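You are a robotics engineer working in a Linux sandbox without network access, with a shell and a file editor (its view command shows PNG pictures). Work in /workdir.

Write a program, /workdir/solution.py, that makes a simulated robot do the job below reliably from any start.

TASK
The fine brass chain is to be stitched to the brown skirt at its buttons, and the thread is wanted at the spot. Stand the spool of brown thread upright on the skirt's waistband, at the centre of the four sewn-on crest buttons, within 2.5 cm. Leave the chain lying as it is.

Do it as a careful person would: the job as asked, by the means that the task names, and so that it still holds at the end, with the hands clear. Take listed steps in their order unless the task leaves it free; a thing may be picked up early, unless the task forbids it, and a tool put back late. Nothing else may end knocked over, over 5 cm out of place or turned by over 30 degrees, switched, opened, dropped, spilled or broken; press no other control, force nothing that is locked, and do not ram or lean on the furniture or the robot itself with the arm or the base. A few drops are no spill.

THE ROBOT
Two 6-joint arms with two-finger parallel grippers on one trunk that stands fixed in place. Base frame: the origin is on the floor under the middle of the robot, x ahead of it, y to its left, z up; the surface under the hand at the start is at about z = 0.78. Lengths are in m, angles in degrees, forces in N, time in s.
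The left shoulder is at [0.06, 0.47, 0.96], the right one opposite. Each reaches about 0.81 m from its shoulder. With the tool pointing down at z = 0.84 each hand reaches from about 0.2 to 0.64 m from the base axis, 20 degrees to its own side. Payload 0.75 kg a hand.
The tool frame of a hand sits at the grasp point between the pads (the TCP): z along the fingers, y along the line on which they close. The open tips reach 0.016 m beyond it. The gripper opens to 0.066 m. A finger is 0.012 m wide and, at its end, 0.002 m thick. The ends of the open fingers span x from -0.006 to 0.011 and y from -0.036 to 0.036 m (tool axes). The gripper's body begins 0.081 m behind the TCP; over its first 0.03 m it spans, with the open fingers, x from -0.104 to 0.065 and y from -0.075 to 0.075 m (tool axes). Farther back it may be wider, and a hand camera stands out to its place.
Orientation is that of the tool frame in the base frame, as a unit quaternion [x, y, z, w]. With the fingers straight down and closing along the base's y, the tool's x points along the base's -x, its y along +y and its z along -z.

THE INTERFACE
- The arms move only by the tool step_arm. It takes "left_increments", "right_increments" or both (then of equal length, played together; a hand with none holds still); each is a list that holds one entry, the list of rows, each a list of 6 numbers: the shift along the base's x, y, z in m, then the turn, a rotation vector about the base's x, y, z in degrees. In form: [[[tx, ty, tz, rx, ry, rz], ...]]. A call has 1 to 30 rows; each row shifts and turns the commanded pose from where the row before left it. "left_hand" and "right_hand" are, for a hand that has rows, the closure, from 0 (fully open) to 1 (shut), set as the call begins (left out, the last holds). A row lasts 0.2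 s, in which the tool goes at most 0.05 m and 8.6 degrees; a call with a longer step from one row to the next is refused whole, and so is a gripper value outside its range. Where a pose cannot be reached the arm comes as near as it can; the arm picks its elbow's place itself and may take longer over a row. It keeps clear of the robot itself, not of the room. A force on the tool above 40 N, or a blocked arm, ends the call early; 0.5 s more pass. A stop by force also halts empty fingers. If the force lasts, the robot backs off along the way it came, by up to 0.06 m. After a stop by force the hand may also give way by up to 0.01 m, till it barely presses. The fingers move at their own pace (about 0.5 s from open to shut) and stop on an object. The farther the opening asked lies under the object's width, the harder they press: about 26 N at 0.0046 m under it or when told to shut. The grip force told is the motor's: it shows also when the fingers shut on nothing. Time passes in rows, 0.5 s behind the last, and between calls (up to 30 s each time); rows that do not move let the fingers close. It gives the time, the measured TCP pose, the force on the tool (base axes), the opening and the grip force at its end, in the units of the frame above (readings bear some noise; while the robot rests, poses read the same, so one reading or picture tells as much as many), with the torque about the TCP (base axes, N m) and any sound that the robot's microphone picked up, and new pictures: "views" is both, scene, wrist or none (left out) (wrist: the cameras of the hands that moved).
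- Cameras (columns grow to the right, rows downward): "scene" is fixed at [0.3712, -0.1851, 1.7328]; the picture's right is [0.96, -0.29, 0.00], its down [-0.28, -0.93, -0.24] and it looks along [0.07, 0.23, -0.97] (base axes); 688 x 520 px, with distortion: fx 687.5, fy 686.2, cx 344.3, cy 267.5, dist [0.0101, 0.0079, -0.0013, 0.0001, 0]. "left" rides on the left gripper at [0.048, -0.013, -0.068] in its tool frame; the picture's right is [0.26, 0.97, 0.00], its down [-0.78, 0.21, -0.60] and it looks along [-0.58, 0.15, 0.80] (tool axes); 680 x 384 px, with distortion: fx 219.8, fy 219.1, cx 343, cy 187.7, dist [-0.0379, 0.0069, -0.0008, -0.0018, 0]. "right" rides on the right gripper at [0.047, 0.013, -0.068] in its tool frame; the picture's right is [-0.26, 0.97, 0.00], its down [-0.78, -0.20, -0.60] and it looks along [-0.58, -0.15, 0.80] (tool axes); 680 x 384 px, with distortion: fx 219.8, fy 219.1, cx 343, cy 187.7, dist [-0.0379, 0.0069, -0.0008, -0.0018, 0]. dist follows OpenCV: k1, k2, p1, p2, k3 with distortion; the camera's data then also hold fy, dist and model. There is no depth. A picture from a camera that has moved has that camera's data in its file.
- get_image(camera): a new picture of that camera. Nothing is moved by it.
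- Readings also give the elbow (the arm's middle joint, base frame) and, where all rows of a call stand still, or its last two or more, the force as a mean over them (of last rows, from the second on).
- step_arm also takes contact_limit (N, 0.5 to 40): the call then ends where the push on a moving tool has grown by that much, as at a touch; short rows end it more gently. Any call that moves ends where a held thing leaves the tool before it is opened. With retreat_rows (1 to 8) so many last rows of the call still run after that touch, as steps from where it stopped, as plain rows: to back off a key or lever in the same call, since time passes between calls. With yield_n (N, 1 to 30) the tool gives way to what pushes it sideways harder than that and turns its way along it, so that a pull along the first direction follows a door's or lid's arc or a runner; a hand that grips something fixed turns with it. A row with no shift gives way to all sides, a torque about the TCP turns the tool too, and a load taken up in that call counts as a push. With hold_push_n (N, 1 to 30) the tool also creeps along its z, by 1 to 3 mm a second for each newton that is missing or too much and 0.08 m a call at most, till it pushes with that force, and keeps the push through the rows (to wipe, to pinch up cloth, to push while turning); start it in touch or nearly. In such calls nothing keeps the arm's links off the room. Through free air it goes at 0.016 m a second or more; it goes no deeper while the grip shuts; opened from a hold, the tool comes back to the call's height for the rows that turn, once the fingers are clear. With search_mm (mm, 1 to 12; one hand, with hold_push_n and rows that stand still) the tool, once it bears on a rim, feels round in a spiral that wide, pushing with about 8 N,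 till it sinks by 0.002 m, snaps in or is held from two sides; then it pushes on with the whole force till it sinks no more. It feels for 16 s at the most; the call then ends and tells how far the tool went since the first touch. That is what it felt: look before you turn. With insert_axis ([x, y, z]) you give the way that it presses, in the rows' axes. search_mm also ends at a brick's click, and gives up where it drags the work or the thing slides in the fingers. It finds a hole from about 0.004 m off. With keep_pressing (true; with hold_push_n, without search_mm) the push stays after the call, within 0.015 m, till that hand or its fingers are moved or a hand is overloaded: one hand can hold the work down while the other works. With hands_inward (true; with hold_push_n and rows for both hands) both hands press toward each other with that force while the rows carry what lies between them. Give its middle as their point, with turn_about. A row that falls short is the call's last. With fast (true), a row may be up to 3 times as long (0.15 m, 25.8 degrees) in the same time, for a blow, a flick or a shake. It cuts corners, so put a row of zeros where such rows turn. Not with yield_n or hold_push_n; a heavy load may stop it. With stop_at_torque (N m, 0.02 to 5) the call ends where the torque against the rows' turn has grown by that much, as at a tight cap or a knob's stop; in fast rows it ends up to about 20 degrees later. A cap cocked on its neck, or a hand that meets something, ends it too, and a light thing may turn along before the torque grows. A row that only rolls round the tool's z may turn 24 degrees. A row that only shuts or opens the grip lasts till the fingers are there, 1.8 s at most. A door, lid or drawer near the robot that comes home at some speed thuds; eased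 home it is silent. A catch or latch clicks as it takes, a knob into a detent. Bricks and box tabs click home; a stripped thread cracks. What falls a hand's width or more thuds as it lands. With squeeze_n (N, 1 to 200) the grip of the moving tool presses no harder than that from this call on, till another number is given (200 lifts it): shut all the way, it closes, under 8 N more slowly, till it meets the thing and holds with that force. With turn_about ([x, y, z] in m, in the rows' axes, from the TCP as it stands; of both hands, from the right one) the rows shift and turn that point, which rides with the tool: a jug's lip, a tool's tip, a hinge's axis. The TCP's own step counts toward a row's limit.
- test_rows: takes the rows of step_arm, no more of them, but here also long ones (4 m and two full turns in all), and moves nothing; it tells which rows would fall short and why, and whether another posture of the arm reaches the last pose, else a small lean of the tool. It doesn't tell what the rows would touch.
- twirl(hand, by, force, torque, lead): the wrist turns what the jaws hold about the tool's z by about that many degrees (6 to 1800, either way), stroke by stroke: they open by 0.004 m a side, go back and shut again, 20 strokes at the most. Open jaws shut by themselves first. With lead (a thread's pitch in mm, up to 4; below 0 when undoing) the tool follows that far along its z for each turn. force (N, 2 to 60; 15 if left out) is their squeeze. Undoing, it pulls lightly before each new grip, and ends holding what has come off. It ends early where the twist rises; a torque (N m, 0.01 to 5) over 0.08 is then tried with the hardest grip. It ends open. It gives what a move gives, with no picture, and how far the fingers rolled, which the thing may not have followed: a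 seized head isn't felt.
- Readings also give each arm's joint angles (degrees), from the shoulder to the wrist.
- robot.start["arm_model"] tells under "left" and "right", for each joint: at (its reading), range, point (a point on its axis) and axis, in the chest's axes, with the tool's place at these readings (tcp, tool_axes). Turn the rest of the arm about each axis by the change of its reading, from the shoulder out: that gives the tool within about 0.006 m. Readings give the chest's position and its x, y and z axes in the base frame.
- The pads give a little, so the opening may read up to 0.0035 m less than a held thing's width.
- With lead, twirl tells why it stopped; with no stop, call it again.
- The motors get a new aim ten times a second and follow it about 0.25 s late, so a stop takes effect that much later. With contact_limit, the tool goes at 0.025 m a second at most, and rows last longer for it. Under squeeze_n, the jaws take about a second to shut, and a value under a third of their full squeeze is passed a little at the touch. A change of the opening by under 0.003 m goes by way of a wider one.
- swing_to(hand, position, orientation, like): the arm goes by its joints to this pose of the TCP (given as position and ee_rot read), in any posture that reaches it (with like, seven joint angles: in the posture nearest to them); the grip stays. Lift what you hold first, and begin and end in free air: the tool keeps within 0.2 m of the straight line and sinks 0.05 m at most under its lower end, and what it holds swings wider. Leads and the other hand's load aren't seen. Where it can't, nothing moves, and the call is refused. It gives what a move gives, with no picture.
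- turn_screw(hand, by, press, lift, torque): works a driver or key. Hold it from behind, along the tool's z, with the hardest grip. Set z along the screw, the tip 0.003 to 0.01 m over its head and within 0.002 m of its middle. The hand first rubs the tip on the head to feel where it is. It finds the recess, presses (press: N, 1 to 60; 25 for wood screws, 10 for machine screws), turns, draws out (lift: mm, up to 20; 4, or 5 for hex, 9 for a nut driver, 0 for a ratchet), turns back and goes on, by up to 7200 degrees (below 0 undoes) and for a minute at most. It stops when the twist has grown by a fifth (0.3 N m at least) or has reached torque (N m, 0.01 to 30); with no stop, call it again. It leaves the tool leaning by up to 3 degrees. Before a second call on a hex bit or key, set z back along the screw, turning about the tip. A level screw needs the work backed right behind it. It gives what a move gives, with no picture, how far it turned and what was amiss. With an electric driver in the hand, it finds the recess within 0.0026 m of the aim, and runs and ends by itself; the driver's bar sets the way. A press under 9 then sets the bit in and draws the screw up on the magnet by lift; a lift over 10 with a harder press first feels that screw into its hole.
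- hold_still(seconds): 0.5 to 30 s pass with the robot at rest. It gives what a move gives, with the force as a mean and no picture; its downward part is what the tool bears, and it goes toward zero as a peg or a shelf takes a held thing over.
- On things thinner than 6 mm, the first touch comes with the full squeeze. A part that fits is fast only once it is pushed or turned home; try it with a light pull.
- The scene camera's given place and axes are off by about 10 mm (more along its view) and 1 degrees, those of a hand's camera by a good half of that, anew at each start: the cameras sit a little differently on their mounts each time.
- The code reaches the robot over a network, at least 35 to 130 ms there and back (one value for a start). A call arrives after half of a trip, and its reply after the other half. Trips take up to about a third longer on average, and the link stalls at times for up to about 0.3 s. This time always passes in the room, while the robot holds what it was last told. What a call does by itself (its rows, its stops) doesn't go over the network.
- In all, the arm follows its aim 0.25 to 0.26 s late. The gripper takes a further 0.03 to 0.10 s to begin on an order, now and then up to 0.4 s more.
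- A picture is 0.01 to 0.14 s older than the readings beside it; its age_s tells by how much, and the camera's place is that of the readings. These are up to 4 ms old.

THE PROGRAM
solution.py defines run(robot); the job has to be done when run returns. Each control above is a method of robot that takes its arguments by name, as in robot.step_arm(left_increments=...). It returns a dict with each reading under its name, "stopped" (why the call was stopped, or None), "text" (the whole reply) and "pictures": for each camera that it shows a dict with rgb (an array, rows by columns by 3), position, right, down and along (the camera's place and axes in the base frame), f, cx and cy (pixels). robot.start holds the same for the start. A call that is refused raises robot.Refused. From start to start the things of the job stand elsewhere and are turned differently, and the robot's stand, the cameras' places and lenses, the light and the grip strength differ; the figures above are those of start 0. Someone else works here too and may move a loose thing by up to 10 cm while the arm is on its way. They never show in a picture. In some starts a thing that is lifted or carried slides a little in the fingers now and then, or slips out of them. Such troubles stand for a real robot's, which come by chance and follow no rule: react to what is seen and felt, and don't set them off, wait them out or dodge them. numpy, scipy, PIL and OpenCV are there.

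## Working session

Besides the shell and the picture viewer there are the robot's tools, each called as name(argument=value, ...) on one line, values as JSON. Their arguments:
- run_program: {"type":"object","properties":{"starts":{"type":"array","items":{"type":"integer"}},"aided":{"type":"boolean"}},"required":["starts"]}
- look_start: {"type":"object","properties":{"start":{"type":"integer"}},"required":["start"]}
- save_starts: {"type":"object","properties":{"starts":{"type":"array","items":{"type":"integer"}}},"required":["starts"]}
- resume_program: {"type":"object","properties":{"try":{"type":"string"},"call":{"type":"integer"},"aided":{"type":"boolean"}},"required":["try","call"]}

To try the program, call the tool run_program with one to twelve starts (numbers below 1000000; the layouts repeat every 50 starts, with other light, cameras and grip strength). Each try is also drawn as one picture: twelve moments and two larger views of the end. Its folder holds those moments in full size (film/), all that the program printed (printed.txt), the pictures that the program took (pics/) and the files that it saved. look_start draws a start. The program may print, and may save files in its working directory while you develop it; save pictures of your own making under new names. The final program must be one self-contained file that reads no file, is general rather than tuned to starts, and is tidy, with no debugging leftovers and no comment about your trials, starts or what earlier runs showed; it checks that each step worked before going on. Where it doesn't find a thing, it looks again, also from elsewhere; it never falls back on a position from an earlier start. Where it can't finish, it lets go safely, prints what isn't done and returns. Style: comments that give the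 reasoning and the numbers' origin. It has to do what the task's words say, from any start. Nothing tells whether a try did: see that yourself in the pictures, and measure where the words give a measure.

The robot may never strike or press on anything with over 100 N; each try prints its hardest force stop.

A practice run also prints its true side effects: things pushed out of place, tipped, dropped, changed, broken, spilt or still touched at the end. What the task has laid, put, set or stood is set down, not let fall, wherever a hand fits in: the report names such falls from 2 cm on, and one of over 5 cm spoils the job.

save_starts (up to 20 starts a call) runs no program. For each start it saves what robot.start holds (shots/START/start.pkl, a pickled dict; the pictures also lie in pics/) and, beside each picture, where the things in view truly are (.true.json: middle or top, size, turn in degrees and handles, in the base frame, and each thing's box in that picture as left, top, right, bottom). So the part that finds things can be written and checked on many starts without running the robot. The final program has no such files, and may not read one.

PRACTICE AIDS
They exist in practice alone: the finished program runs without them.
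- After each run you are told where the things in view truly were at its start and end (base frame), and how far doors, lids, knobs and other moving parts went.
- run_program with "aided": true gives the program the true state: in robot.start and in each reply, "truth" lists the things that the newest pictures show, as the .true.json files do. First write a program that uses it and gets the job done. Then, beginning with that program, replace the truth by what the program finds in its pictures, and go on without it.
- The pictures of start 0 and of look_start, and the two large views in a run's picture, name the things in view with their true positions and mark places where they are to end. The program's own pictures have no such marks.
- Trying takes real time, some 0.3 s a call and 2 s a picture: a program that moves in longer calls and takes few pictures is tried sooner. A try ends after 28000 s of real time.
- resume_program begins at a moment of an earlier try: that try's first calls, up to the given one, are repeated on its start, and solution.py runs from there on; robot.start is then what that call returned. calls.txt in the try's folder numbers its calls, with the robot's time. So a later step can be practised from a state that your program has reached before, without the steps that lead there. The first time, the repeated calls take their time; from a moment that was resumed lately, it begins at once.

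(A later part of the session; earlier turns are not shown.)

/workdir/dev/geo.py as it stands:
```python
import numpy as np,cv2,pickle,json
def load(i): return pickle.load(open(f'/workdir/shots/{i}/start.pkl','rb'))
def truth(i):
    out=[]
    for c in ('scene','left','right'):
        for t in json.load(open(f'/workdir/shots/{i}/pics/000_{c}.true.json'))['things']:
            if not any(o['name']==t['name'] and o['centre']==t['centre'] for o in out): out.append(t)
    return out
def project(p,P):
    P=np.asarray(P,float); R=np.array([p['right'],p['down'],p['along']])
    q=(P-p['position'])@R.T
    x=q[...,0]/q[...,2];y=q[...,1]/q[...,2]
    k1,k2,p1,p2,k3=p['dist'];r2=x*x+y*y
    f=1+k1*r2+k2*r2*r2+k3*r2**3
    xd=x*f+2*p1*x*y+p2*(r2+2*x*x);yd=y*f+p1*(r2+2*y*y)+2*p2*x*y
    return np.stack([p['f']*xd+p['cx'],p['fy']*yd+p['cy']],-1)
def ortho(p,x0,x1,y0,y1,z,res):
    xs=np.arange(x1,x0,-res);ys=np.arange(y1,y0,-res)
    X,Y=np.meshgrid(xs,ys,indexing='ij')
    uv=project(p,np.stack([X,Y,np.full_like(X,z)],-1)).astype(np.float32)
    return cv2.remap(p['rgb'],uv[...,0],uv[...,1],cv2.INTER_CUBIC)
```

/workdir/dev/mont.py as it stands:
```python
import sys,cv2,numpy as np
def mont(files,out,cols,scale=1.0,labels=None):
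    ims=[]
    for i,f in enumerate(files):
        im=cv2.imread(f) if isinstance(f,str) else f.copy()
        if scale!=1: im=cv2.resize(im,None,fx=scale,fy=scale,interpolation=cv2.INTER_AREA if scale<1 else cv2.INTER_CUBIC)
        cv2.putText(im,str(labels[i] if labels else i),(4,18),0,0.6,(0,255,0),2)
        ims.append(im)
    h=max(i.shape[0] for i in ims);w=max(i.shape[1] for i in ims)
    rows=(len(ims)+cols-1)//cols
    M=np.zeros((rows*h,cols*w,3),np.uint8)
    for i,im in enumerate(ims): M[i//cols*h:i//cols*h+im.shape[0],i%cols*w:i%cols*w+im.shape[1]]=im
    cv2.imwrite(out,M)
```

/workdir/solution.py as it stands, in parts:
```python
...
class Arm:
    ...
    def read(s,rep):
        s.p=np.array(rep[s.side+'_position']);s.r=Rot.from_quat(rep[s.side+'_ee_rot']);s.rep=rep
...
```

View /workdir/dev/z.png

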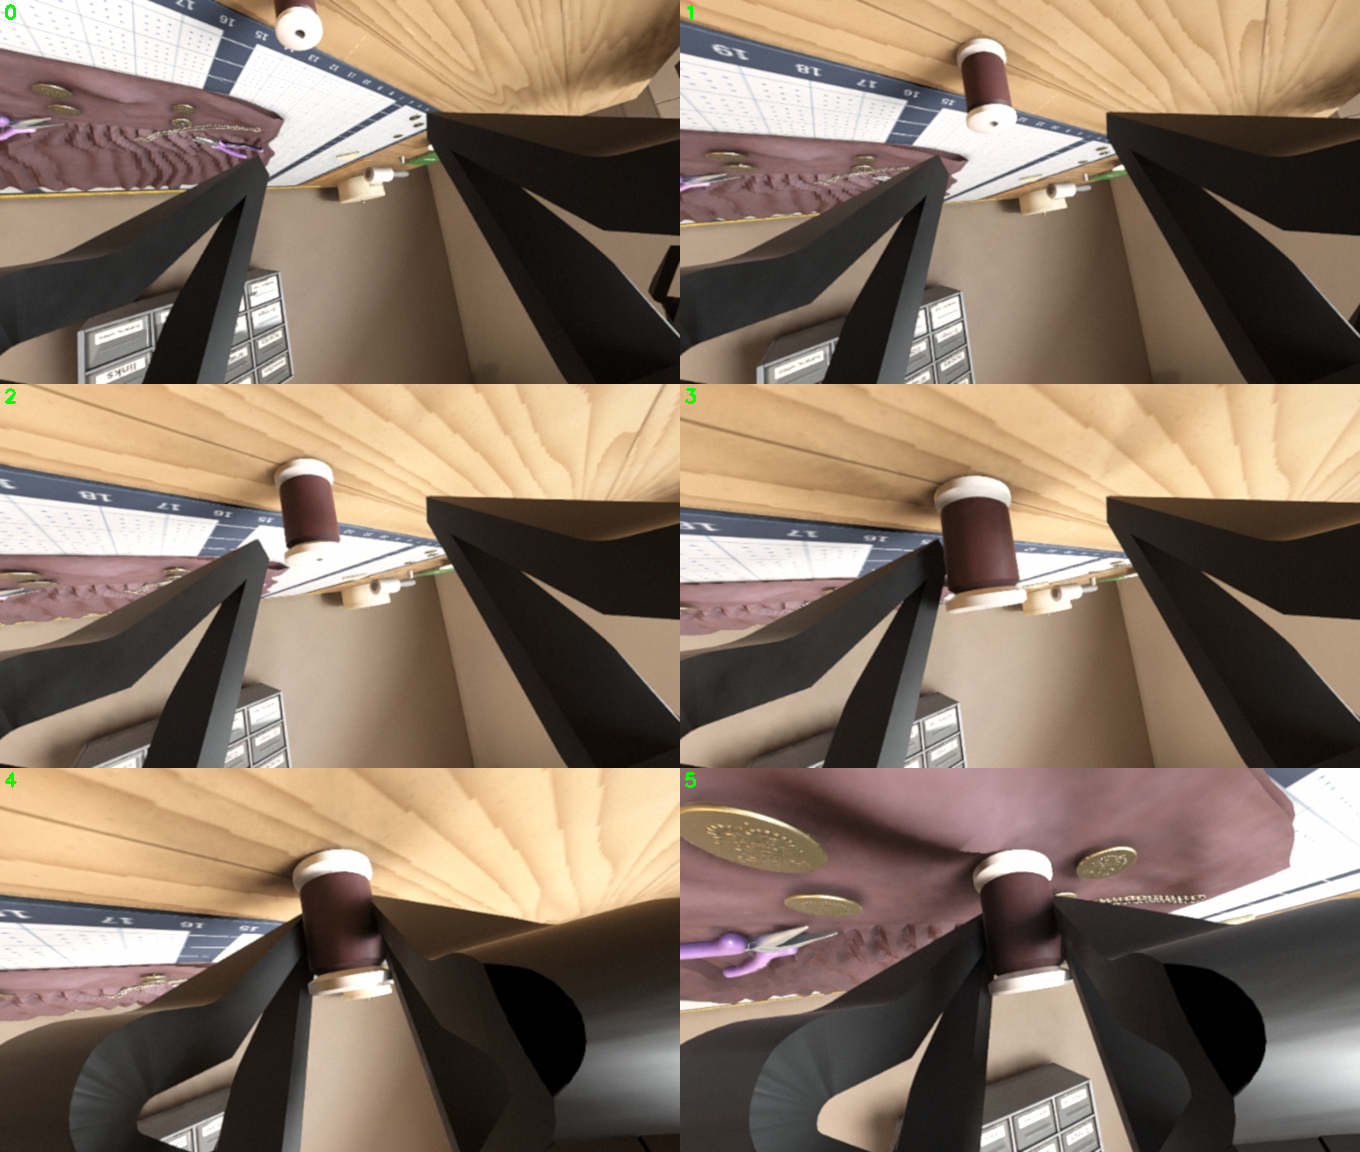

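```bash
cd /workdir/dev; cat > tips.py <<'E'
from geo import *;from mont import *
from scipy.spatial.transform import Rotation as Rot
ims=[]
for i in (3,5,12):
  s=load(i)
  for c in ('left','right'):
    p=s['pictures'][c];P=np.array(s[c+'_position']);R=Rot.from_quat(s[c+'_ee_rot'])
    print(i,c,R.inv().apply(p['position']-P).round(4),R.inv().apply(p['along']).round(3),p['f'],p['cx'],p['cy'],p['rgb'].shape)
    im=cv2.resize((255*(p['rgb'][90:270,200:500,::-1]/255.)**.6).astype(np.uint8),None,fx=2.5,fy=2.5,interpolation=cv2.INTER_CUBIC)
    for y in(-.033,.033):
        for x in (-.006,.006,.011):
            u=(project(p,P+R.apply([x,y,.016]))-[200,90]+.5)*2.5-.5
            cv2.circle(im,tuple(u.round().astype(int)),3,(0,0,255),-1)
    ims.append(im)
mont(ims,'z.png',2)
E
python tips.py
```

```text
3 left [ 0.0459 -0.0121 -0.0676] [-0.577  0.154  0.802] 219.8 343.0 187.7 (384, 680, 3)
3 right [ 0.0476  0.0129 -0.0682] [-0.575 -0.152  0.804] 219.8 343.0 187.7 (384, 680, 3)
5 left [ 0.0481 -0.0134 -0.0676] [-0.575  0.154  0.804] 219.8 343.0 187.7 (384, 680, 3)
5 right [ 0.0471  0.0125 -0.068 ] [-0.575 -0.151  0.804] 219.8 343.0 187.7 (384, 680, 3)
12 left [ 0.0482 -0.013  -0.0677] [-0.576  0.151  0.803] 219.8 343.0 187.7 (384, 680, 3)
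12 right [ 0.0474  0.0123 -0.0682] [-0.576 -0.154  0.803] 219.8 343.0 187.7 (384, 680, 3)
```

View /workdir/dev/z.png

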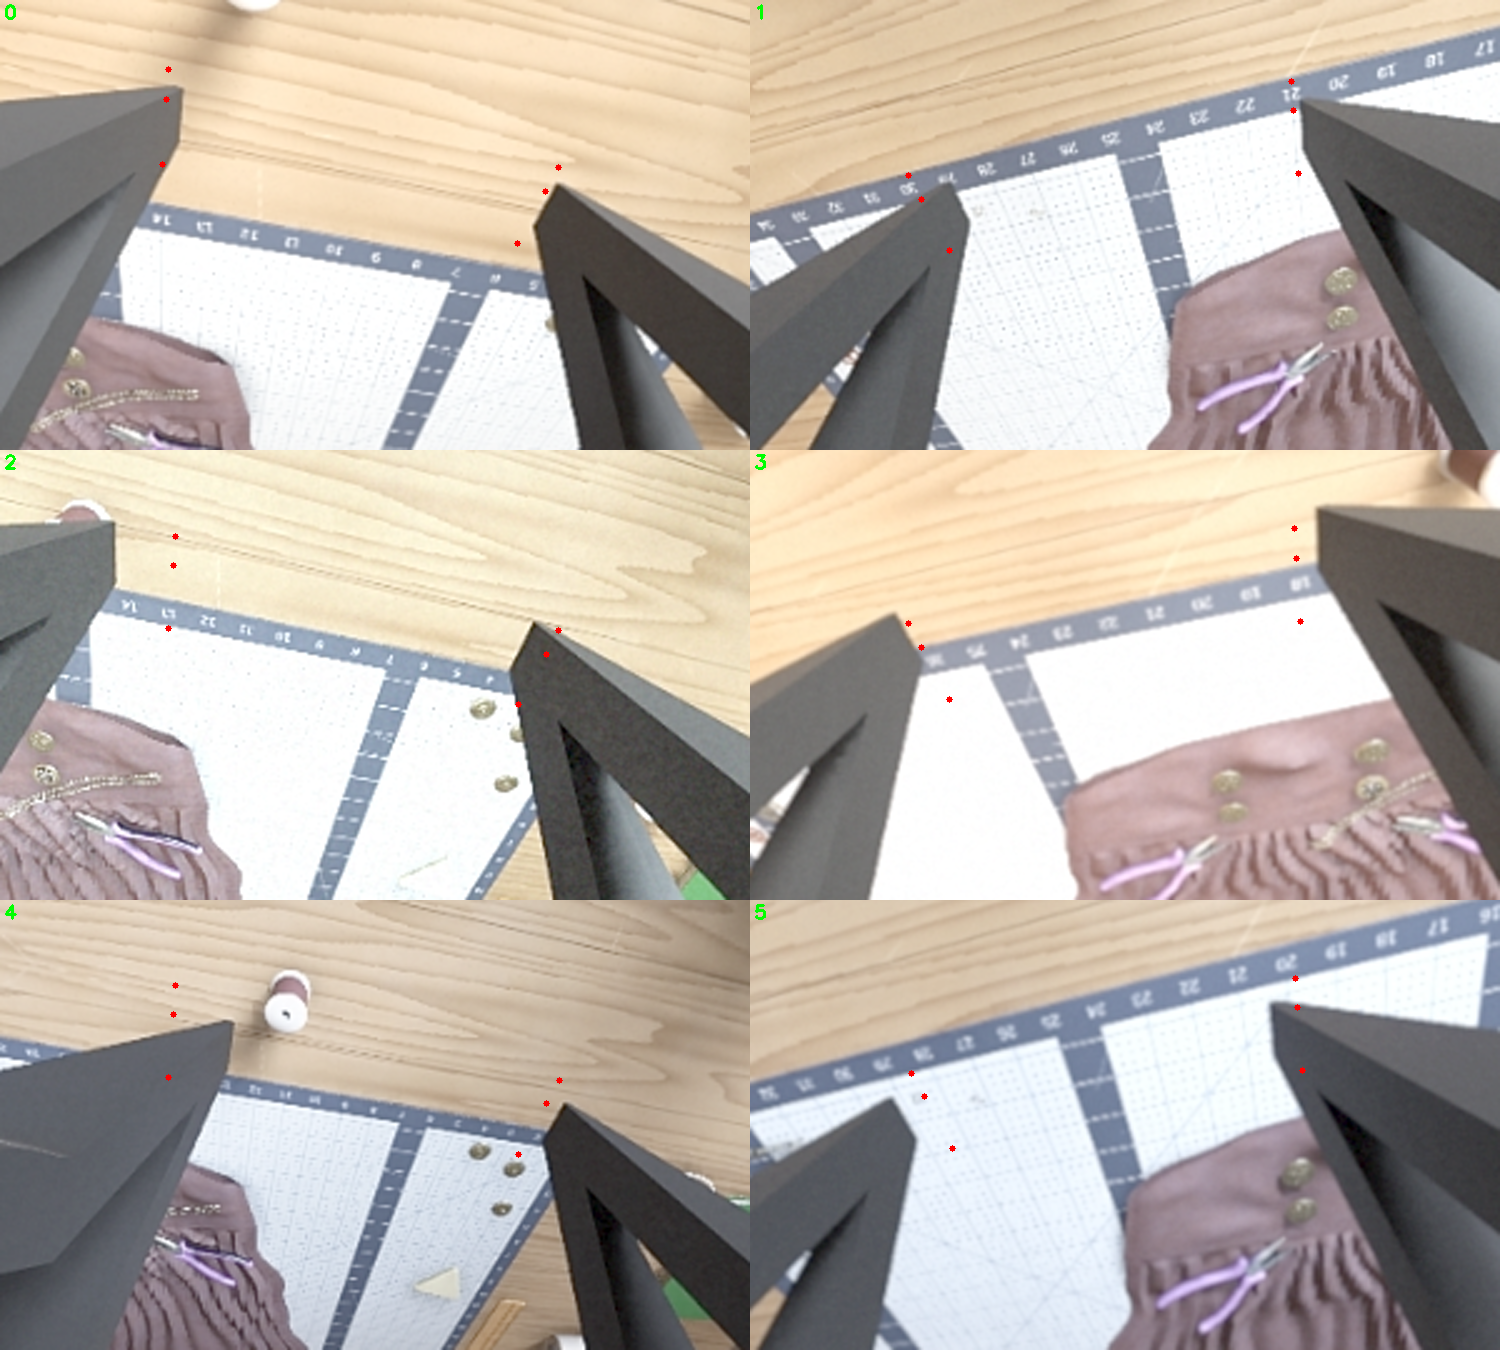

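```bash
cd /workdir/dev; cat > core.py <<'E'
import cv2
import numpy as np
from scipy.ndimage import map_coordinates
from scipy.optimize import least_squares
from scipy.spatial.transform import Rotation as Rot
UP=np.array([0,0,1.])
def unit(v):
    v=np.asarray(v,float)
    return v/np.linalg.norm(v,axis=-1,keepdims=True)
class View:
    def __init__(self,pic):
        self.rgb=np.asarray(pic['rgb']);self.origin=np.array(pic['position'],float)
        self.axes=Rot.from_matrix(np.array([pic['right'],pic['down'],pic['along']],float)).as_matrix()
        self.focal=np.array([pic['f'],pic.get('fy',pic['f'])]);self.centre=np.array([pic['cx'],pic['cy']])
        self.dist=np.array(pic.get('dist',np.zeros(5)),float)
        lin=self.rgb.astype(np.float32)
        self.grey=np.sqrt(cv2.GaussianBlur(lin.mean(2),(0,0),.6)/255)
        self.white=np.sqrt(cv2.GaussianBlur(lin[...,1:].mean(2),(0,0),.6)/255)
    def project(self,points):
        q=(np.asarray(points,float)-self.origin)@self.axes.T
        depth=np.maximum(q[...,2],1e-4)
        x,y=np.clip(q[...,0]/depth,-3,3),np.clip(q[...,1]/depth,-3,3)
        k1,k2,p1,p2,k3=self.dist;r2=x*x+y*y
        s=1+r2*(k1+r2*(k2+r2*k3))
        return np.stack([x*s+2*p1*x*y+p2*(r2+2*x*x),y*s+p1*(r2+2*y*y)+2*p2*x*y],-1)*self.focal+self.centre
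    def rays(self,px):
        px=np.asarray(px,float);n=((px-self.centre)/self.focal).reshape(-1,1,2)
        n=cv2.undistortPoints(n,np.eye(3),self.dist).reshape(px.shape)
        return unit(np.concatenate([n,np.ones(px.shape[:-1]+(1,))],-1)@self.axes)
    def inside(self,px,m=2):
        h,w=self.rgb.shape[:2]
        return (px[...,0]>m)&(px[...,0]<w-1-m)&(px[...,1]>m)&(px[...,1]<h-1-m)
def sample(im,px):
    return map_coordinates(im,[px[...,1],px[...,0]],order=1,mode='nearest')
def find_edges(im,px,normals,reach):
    offs=np.arange(-reach-1,reach+1.01,.5)
    prof=sample(im,px[:,None]+offs[None,:,None]*normals[:,None])
    rise=prof[:,4:]-prof[:,:-4];offs=offs[2:-2]
    k=np.argmax(rise*np.exp(-.5*(offs/(1.2*reach))**2),1).clip(1,len(offs)-2);i=np.arange(len(px))
    a,b,c=rise[i,k-1],rise[i,k],rise[i,k+1]
    sub=np.clip(.5*(a-c)/np.minimum(a-2*b+c,-1e-6),-1,1)
    return px+(offs[k]+.5*sub)[:,None]*normals,b
E
cat > fing.py <<'E'
from core import *
from geo import load
from mont import mont
import pickle
def outline(m,half):
    xu,xl,ka,ma,kd=m
    P=[];T=[];t=np.linspace(.1,.9,8)[:,None]
    for sg in(-1,1):
        A=np.array([xu+ka*.02,sg*(half+.002+ma*.02),-.004]);B2=np.array([xu,sg*(half+.002),.016]);B=np.array([xu,sg*half,.016]);C=np.array([xl,sg*half,.016]);D=np.array([xl-kd*.02,sg*half,-.004])
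        for a,b in((A,B2),(B,C),(C,D)):
            P.append(a+(b-a)*t);T.append(np.tile(-sg*unit(b-a),(len(t),1)))
    return np.concatenate(P),np.concatenate(T)
def normals(v,P,T):
    d=unit(v.project(P+T*1e-4)-v.project(P));return np.stack([d[:,1],-d[:,0]],1)
D=[]
for i in range(30):
    s=load(i)
    for c in('left','right'):
        D.append(dict(v=View(s['pictures'][c]),p=np.array(s[c+'_position']),r=Rot.from_quat(s[c+'_ee_rot']),half=s[c+'_grip_width']/2,c=c,i=i))
m=np.array([.005,-.005,.25,.4,.25])
def pts(d,m,sh):
    P,T=outline(m,d['half']);return d['p']+d['r'].apply(P-sh),d['r'].apply(T)
g=np.arange(-.016,.0161,.001);G=np.stack(np.meshgrid(g,g,g[::2]),-1).reshape(-1,3)
for rnd in range(2):
  for d in D:
    v=d['v'];P,T=pts(d,m,np.zeros(3));n=normals(v,P,T)
    px=v.project(P[None]-d['r'].apply(G)[:,None])
    a,b=sample(v.grey,px+3*n),sample(v.grey,px-3*n)
    sc=(np.minimum(a-b,.2)-.5*b).mean(1);d['sh']=G[np.argmax(sc)]
  for reach in(6,4,3,2):
    for d in D:
        v=d['v'];P,T=pts(d,m,d['sh']);d['n']=normals(v,P,T);d['e'],d['w']=find_edges(v.grey,v.project(P),d['n'],reach);d['w']=np.clip(d['w']/.1,0,1)
    def res(x):
        out=[((d['v'].project(pts(d,x[:5],x[5+3*k:8+3*k])[0])-d['e'])*d['n']).sum(1)*d['w'] for k,d in enumerate(D)]
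        return np.r_[np.concatenate(out),x[5:]/.004*.3]
    from scipy.sparse import lil_matrix
    S=lil_matrix((48*60+180,185));S[:48*60,:5]=1
    for k in range(60): S[48*k:48*k+48,5+3*k:8+3*k]=1
    for k in range(180): S[48*60+k,5+k]=1
    o=least_squares(res,np.r_[m,np.concatenate([d['sh'] for d in D])],loss='soft_l1',f_scale=.5,jac_sparsity=S,x_scale=np.r_[1e-3,1e-3,.05,.05,.05,np.full(180,1e-3)],max_nfev=25)
    m=o.x[:5]
    for k,d in enumerate(D): d['sh']=o.x[5+3*k:8+3*k]
    sh=o.x[5:].reshape(-1,3)
    print(m.round(4),np.median(abs(o.fun)).round(2),sh[::2].mean(0).round(4),sh[1::2].mean(0).round(4),sh.std(0).round(4),abs(sh).max(0).round(4))
print(np.abs(o.fun[:2880]).reshape(60,48).mean(1).round(1))
print(np.abs(o.fun[:2880]).reshape(30,2,6,8).mean((0,3)).round(1))
ims=[]
for d in D[:12]:
    im=cv2.resize(d['v'].rgb[90:270,200:500,::-1],None,fx=1.5,fy=1.5)
    for u in d['v'].project(pts(d,m,d['sh'])[0]): cv2.circle(im,tuple(((u-[200,90]+.5)*1.5-.5).round().astype(int)),1,(0,0,255),-1)
    ims.append(im)
mont(ims,'z.png',3)
E
time python fing.py
```

```text
[ 9.100e-03 -3.000e-04  2.005e-01  4.586e-01  1.957e-01] 0.37 [ 0.0002  0.0006 -0.    ] [-0.0002  0.0001  0.0011] [0.0048 0.0039 0.006 ] [0.0132 0.0095 0.0134]
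[ 9.100e-03 -4.000e-04  1.992e-01  4.569e-01  1.945e-01] 0.34 [ 0.0002  0.0006 -0.0001] [-0.0002  0.0001  0.001 ] [0.0048 0.0039 0.006 ] [0.0137 0.0096 0.0133]
[ 9.100e-03 -4.000e-04  2.025e-01  4.448e-01  1.935e-01] 0.34 [ 0.0002  0.0006 -0.0001] [-0.0002  0.0001  0.001 ] [0.0048 0.0039 0.006 ] [0.0137 0.0095 0.0133]
[ 9.100e-03 -4.000e-04  2.064e-01  4.311e-01  1.930e-01] 0.34 [ 0.0002  0.0006 -0.0001] [-0.0002  0.0001  0.0011] [0.0048 0.0039 0.006 ] [0.0138 0.0095 0.0133]
[ 9.200e-03 -3.000e-04  1.922e-01  4.837e-01  1.940e-01] 0.35 [ 0.0004  0.0006 -0.    ] [-0.      0.0001  0.001 ] [0.0048 0.0039 0.006 ] [0.0136 0.0096 0.0134]
[ 9.300e-03 -3.000e-04  1.989e-01  4.583e-01  1.951e-01] 0.34 [ 0.0004  0.0006 -0.0001] [-0.      0.0001  0.001 ] [0.0048 0.0039 0.006 ] [0.0136 0.0096 0.0133]
[ 9.300e-03 -3.000e-04  2.022e-01  4.458e-01  1.934e-01] 0.34 [ 0.0004  0.0006 -0.0001] [-0.      0.0001  0.001 ] [0.0048 0.0039 0.006 ] [0.0136 0.0095 0.0133]
[ 9.300e-03 -3.000e-04  2.062e-01  4.317e-01  1.931e-01] 0.34 [ 0.0003  0.0006 -0.0001] [-0.      0.0001  0.0011] [0.0048 0.0039 0.006 ] [0.0136 0.0095 0.0133]
[0.3 0.6 0.3 0.3 0.4 0.3 0.5 0.5 0.5 0.3 0.4 0.3 0.4 0.3 0.6 0.5 0.7 0.3
 0.3 0.4 0.5 0.4 0.8 0.3 0.4 0.6 0.7 0.6 0.3 0.3 0.3 0.5 0.7 0.8 0.3 0.5
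 0.4 0.3 0.7 0.4 0.4 0.5 0.4 0.5 0.3 0.7 0.5 0.3 0.8 0.4 0.4 0.3 0.6 0.4
 0.5 0.2 0.5 0.4 0.7 0.4]
[[0.5 0.5 0.6 0.7 0.3 0.4]
 [0.4 0.3 0.3 0.5 0.4 0.6]]
real	0m17.994s
user	0m17.482s
sys	0m0.468s
```

```bash
cd /workdir/dev; cat >> core.py <<'E'

SHAPE=dict(R=.014,H=.0215,RT=.012,HT=.0175,RH=.003)
BACK,FLANGE,THREAD,HOLE=0,1,2,3
def frame(view,centre,axis):
    """rows: side, front (toward the camera), axis"""
    side=unit(np.cross(view.origin-centre,axis)+1e-9)
    return np.stack([side,np.cross(axis,side),axis*np.ones_like(side)],-2)
def parts_hit(eye,dirs):
    """eye, dirs in the spool's own axes"""
    R,H,RT,HT,RH=SHAPE.values()
    a=dirs[:,0]**2+dirs[:,1]**2+1e-12;b=dirs[:,:2]@eye[:2];dz=np.where(abs(dirs[:,2])<1e-9,1e-9,dirs[:,2])
    part=np.full(len(dirs),BACK);first=np.full(len(dirs),np.inf)
    for kind,r,lo,hi in((THREAD,RT,-HT,HT),(FLANGE,R,HT,H),(FLANGE,R,-H,-HT)):
        disc=b*b-a*(eye[:2]@eye[:2]-r*r);root=np.sqrt(np.maximum(disc,0))
        t0,t1=(lo-eye[2])/dz,(hi-eye[2])/dz
        enter=np.maximum((-b-root)/a,np.minimum(t0,t1));leave=np.minimum((-b+root)/a,np.maximum(t0,t1))
        hit=(disc>0)&(enter<leave)&(enter<first)
        part[hit],first[hit]=kind,enter[hit]
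    at=eye+dirs*np.where(np.isfinite(first),first,0)[:,None]
    part[(part==FLANGE)&(np.hypot(at[:,0],at[:,1])<RH)]=HOLE
    return part
def spool_curves(eye):
    R,H,RT,HT,RH=SHAPE.values()
    P=[];T=[]
    for r,z,n in[(R,H,40),(R,HT,40),(RT,HT,36),(RH,H,10)]:
        a=(np.arange(n)+.5)*2*np.pi/n
        for s in(-1,1):
            P.append(np.stack([r*np.cos(a),r*np.sin(a),np.full(n,s*z)],1));T.append(np.stack([-np.sin(a),np.cos(a),0*a],1))
    if eye[1]>RT:
        a=np.arcsin(RT/eye[1]);z=np.linspace(-HT,HT,18)[1:-1]
        for s in(-1,1):
            P.append(np.stack([0*z+s*RT*np.cos(a),0*z+RT*np.sin(a),z],1));T.append(np.tile(UP,(len(z),1)))
    return np.concatenate(P),np.concatenate(T)
LIGHT=np.array([1,2,0,0])
def spool_outline(view,centre,axis):
    F=frame(view,centre,axis);eye=F@(view.origin-centre)
    P,T=spool_curves(eye)
    px=view.project(centre+P@F);d=unit(view.project(centre+(P+1e-4*T)@F)-px);n=np.stack([d[:,1],-d[:,0]],1)
    part=[parts_hit(eye,view.rays(px+o*n)@F.T) for o in(-1.2,-.15,.15,1.2)]
    ok=(part[0]==part[1])&(part[2]==part[3])&(LIGHT[part[1]]!=LIGHT[part[2]])&view.inside(px,4)
    flip=LIGHT[part[1]]>LIGHT[part[2]];n[flip]*=-1
    dark,bright=np.where(flip,part[2],part[1]),np.where(flip,part[1],part[2])
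    return (P@F)[ok],px[ok],n[ok],dark[ok],bright[ok]
def fit_spool(view,centre,axis,axis_sd=.1,range_sd=.02,reaches=(6,4,3,2,2)):
    c0,a0=centre.copy(),axis.copy();ray=unit(c0-view.origin)
    for reach in reaches:
        P,px,n,dark,bright=spool_outline(view,centre,axis)
        if len(P)<12: return None
        e,rise=find_edges(view.white,px,n,reach);w=np.clip(rise/.08,0,1)
        F=frame(view,centre,axis)
        def res(x):
            turn=Rot.from_rotvec(x[3:]@F[:2]);c=centre+x[:3]
            return np.r_[((view.project(c+turn.apply(P))-e)*n).sum(1)*w,2*(turn.apply(axis)-a0)/axis_sd,2*(c-c0)@ray/range_sd]
        o=least_squares(res,np.zeros(5),loss='cauchy',f_scale=reach/3,x_scale=[1e-3]*3+[.05]*2,max_nfev=20)
        centre,axis=centre+o.x[:3],Rot.from_rotvec(o.x[3:]@F[:2]).apply(axis)
    P,px,n,dark,bright=spool_outline(view,centre,axis)
    if len(P)<12: return None
    e,rise=find_edges(view.white,px,n,2);d=((e-px)*n).sum(1)
    good=(abs(d)<1)&(rise>.04)
    return dict(centre=centre,axis=axis,share=good.mean(),px=px,good=good,d=d,dark=dark,bright=bright,rms=np.sqrt(np.mean(d[good]**2)) if good.any() else 9)
E
cat > shape.py <<'E'
from core import *
import core,pickle
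from mont import mont
from scipy.optimize import minimize
L=dict(pickle.load(open('../runs/003_start5/log.pkl','rb')))
init={'hover':(305,85),'near':(310,125),'at':(300,160),'shut':(340,155),'carry':(340,155)}
rng={'hover':.15,'near':.11,'at':.085,'shut':.083,'carry':.083}
V={k:View(L[k]['pictures']['right']) for k in init}
st={k:(V[k].origin+V[k].rays(np.array(init[k],float))*rng[k],UP) for k in init}
for k in init:
    f=fit_spool(V[k],*st[k],reaches=(12,10,8,6,4,3,2),axis_sd=.3,range_sd=.05);st[k]=(f['centre'],f['axis'])
def cost(x):
    SHAPE.update(RT=x[0]/1e3,HT=x[1]/1e3,RH=x[2]/1e3);c=0
    for k in init:
        f=fit_spool(V[k],*st[k],reaches=(3,2),axis_sd=.3,range_sd=.05);c+=np.minimum(f['d']**2,2).mean()
    return c
o=minimize(cost,[12,17.5,3],method='Nelder-Mead',options=dict(maxfev=80,initial_simplex=[[12,17.5,3],[11.5,17.5,3],[12,18.2,3],[12,17.5,2.5]]));print(o.x,o.fun);cost(o.x)
ims=[]
for k in init:
    f=fit_spool(V[k],*st[k],axis_sd=.3,range_sd=.05);r=L[k];R=Rot.from_quat(r['right_ee_rot'])
    print(k,f['centre'].round(4),f['axis'].round(3),round(f['share'],2),f['rms'].round(2),R.inv().apply(f['centre']-r['right_position']).round(4))
    im=cv2.resize(V[k].rgb[30:250,250:410,::-1],None,fx=2.5,fy=2.5,interpolation=cv2.INTER_CUBIC)
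    for u,g in zip(f['px'],f['good']): cv2.circle(im,tuple(((u-[250,30]+.5)*2.5-.5).round().astype(int)),1,(0,255,0) if g else (0,0,255),-1)
    ims.append(im)
mont(ims,'z.png',5,.8)
E
time python shape.py
```

```text
[12.22435899 18.33514584  2.64465785] 4.659556749751506
hover [ 0.4411 -0.045   0.7981] [-0.1   -0.093  0.991] 0.53 0.4 [ 0.023  -0.0149  0.062 ]
near [ 0.4411 -0.0437  0.8005] [-0.156 -0.112  0.981] 0.42 0.52 [ 0.0106 -0.0126  0.0273]
at [ 0.4447 -0.0405  0.7962] [-0.001 -0.028  1.   ] 0.57 0.46 [ 0.0107 -0.0135  0.0031]
shut [ 0.4295 -0.0344  0.7996] [-0.071 -0.194  0.978] 0.32 0.54 [ 0.0122  0.0015 -0.0038]
carry [ 0.6366 -0.1089  0.8029] [-0.015 -0.055  0.998] 0.5 0.43 [0.0101 0.0022 0.0005]
real	0m6.790s
user	0m6.919s
sys	0m0.068s
```

View /workdir/dev/z.png

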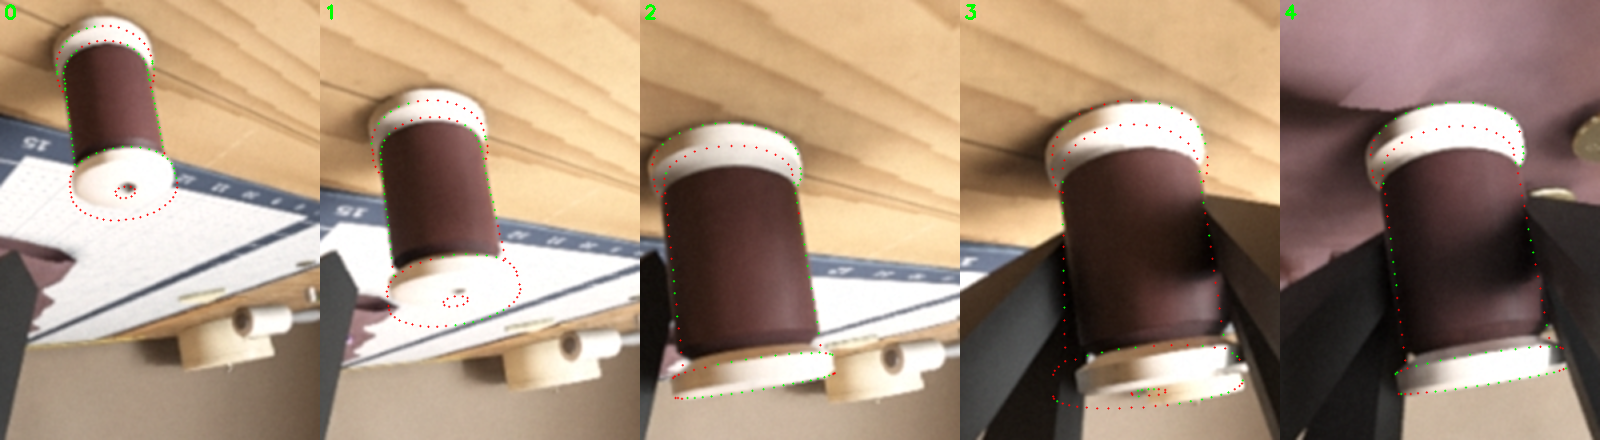

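```bash
cd /workdir/dev; python - <<'E'
s=open('core.py').read()
s=s.replace("SHAPE=dict(R=.014,H=.0215,RT=.012,HT=.0175,RH=.003)","SHAPE=dict(R=.014,H=.0215,RT=.012,HT=.015,RH=.0025,HF=.018)")
s=s.replace("R,H,RT,HT,RH=SHAPE.values()","R,H,RT,HT,RH,HF=SHAPE.values()")
s=s.replace("((THREAD,RT,-HT,HT),(FLANGE,R,HT,H),(FLANGE,R,-H,-HT))","((THREAD,RT,-HF,HF),(FLANGE,R,HF,H),(FLANGE,R,-H,-HF))")
s=s.replace("    part[(part==FLANGE)&(np.hypot","    part[(part==THREAD)&(abs(at[:,2])>HT)]=FLANGE\n    part[(part==FLANGE)&(np.hypot")
s=s.replace("(R,HT,40),(RT","(R,HF,40),(RT")
open('core.py','w').write(s)
s=open('shape.py').read()
s=s.replace("SHAPE.update(RT=x[0]/1e3,HT=x[1]/1e3,RH=x[2]/1e3)","SHAPE.update(RT=x[0]/1e3,HT=x[1]/1e3,RH=x[2]/1e3,HF=x[3]/1e3,H=x[4]/1e3)")
s=s.replace("[12,17.5,3],method='Nelder-Mead',options=dict(maxfev=80,initial_simplex=[[12,17.5,3],[11.5,17.5,3],[12,18.2,3],[12,17.5,2.5]])","x0,method='Nelder-Mead',options=dict(maxfev=250,initial_simplex=np.r_[[x0],x0-.6*np.eye(5)])")
s=s.replace("def cost","x0=np.array([12,15,2.5,18,21.5])\ndef cost").replace("reaches=(3,2)","reaches=(5,3,2)")
open('shape.py','w').write(s)
E
time python shape.py
```

```text
[12.33533532 14.77719474  2.29422708 17.67473727 21.16422761] 3.3318932005271185
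hover [ 0.4429 -0.0436  0.7945] [0.056 0.025 0.998] 0.72 0.34 [ 0.024  -0.0154  0.0661]
near [ 0.4374 -0.0457  0.8019] [-0.061 -0.026  0.998] 0.43 0.54 [ 0.0124 -0.0111  0.0235]
at [ 0.4438 -0.0413  0.797 ] [0.053 0.011 0.999] 0.82 0.35 [ 0.0109 -0.0133  0.0017]
shut [ 0.4289 -0.0347  0.8009] [-0.006 -0.11   0.994] 0.55 0.56 [ 0.0118  0.0017 -0.0052]
carry [ 0.6364 -0.109   0.8032] [0.07  0.002 0.998] 0.69 0.47 [0.0101 0.0023 0.0001]
real	0m13.594s
user	0m13.703s
sys	0m0.076s
```

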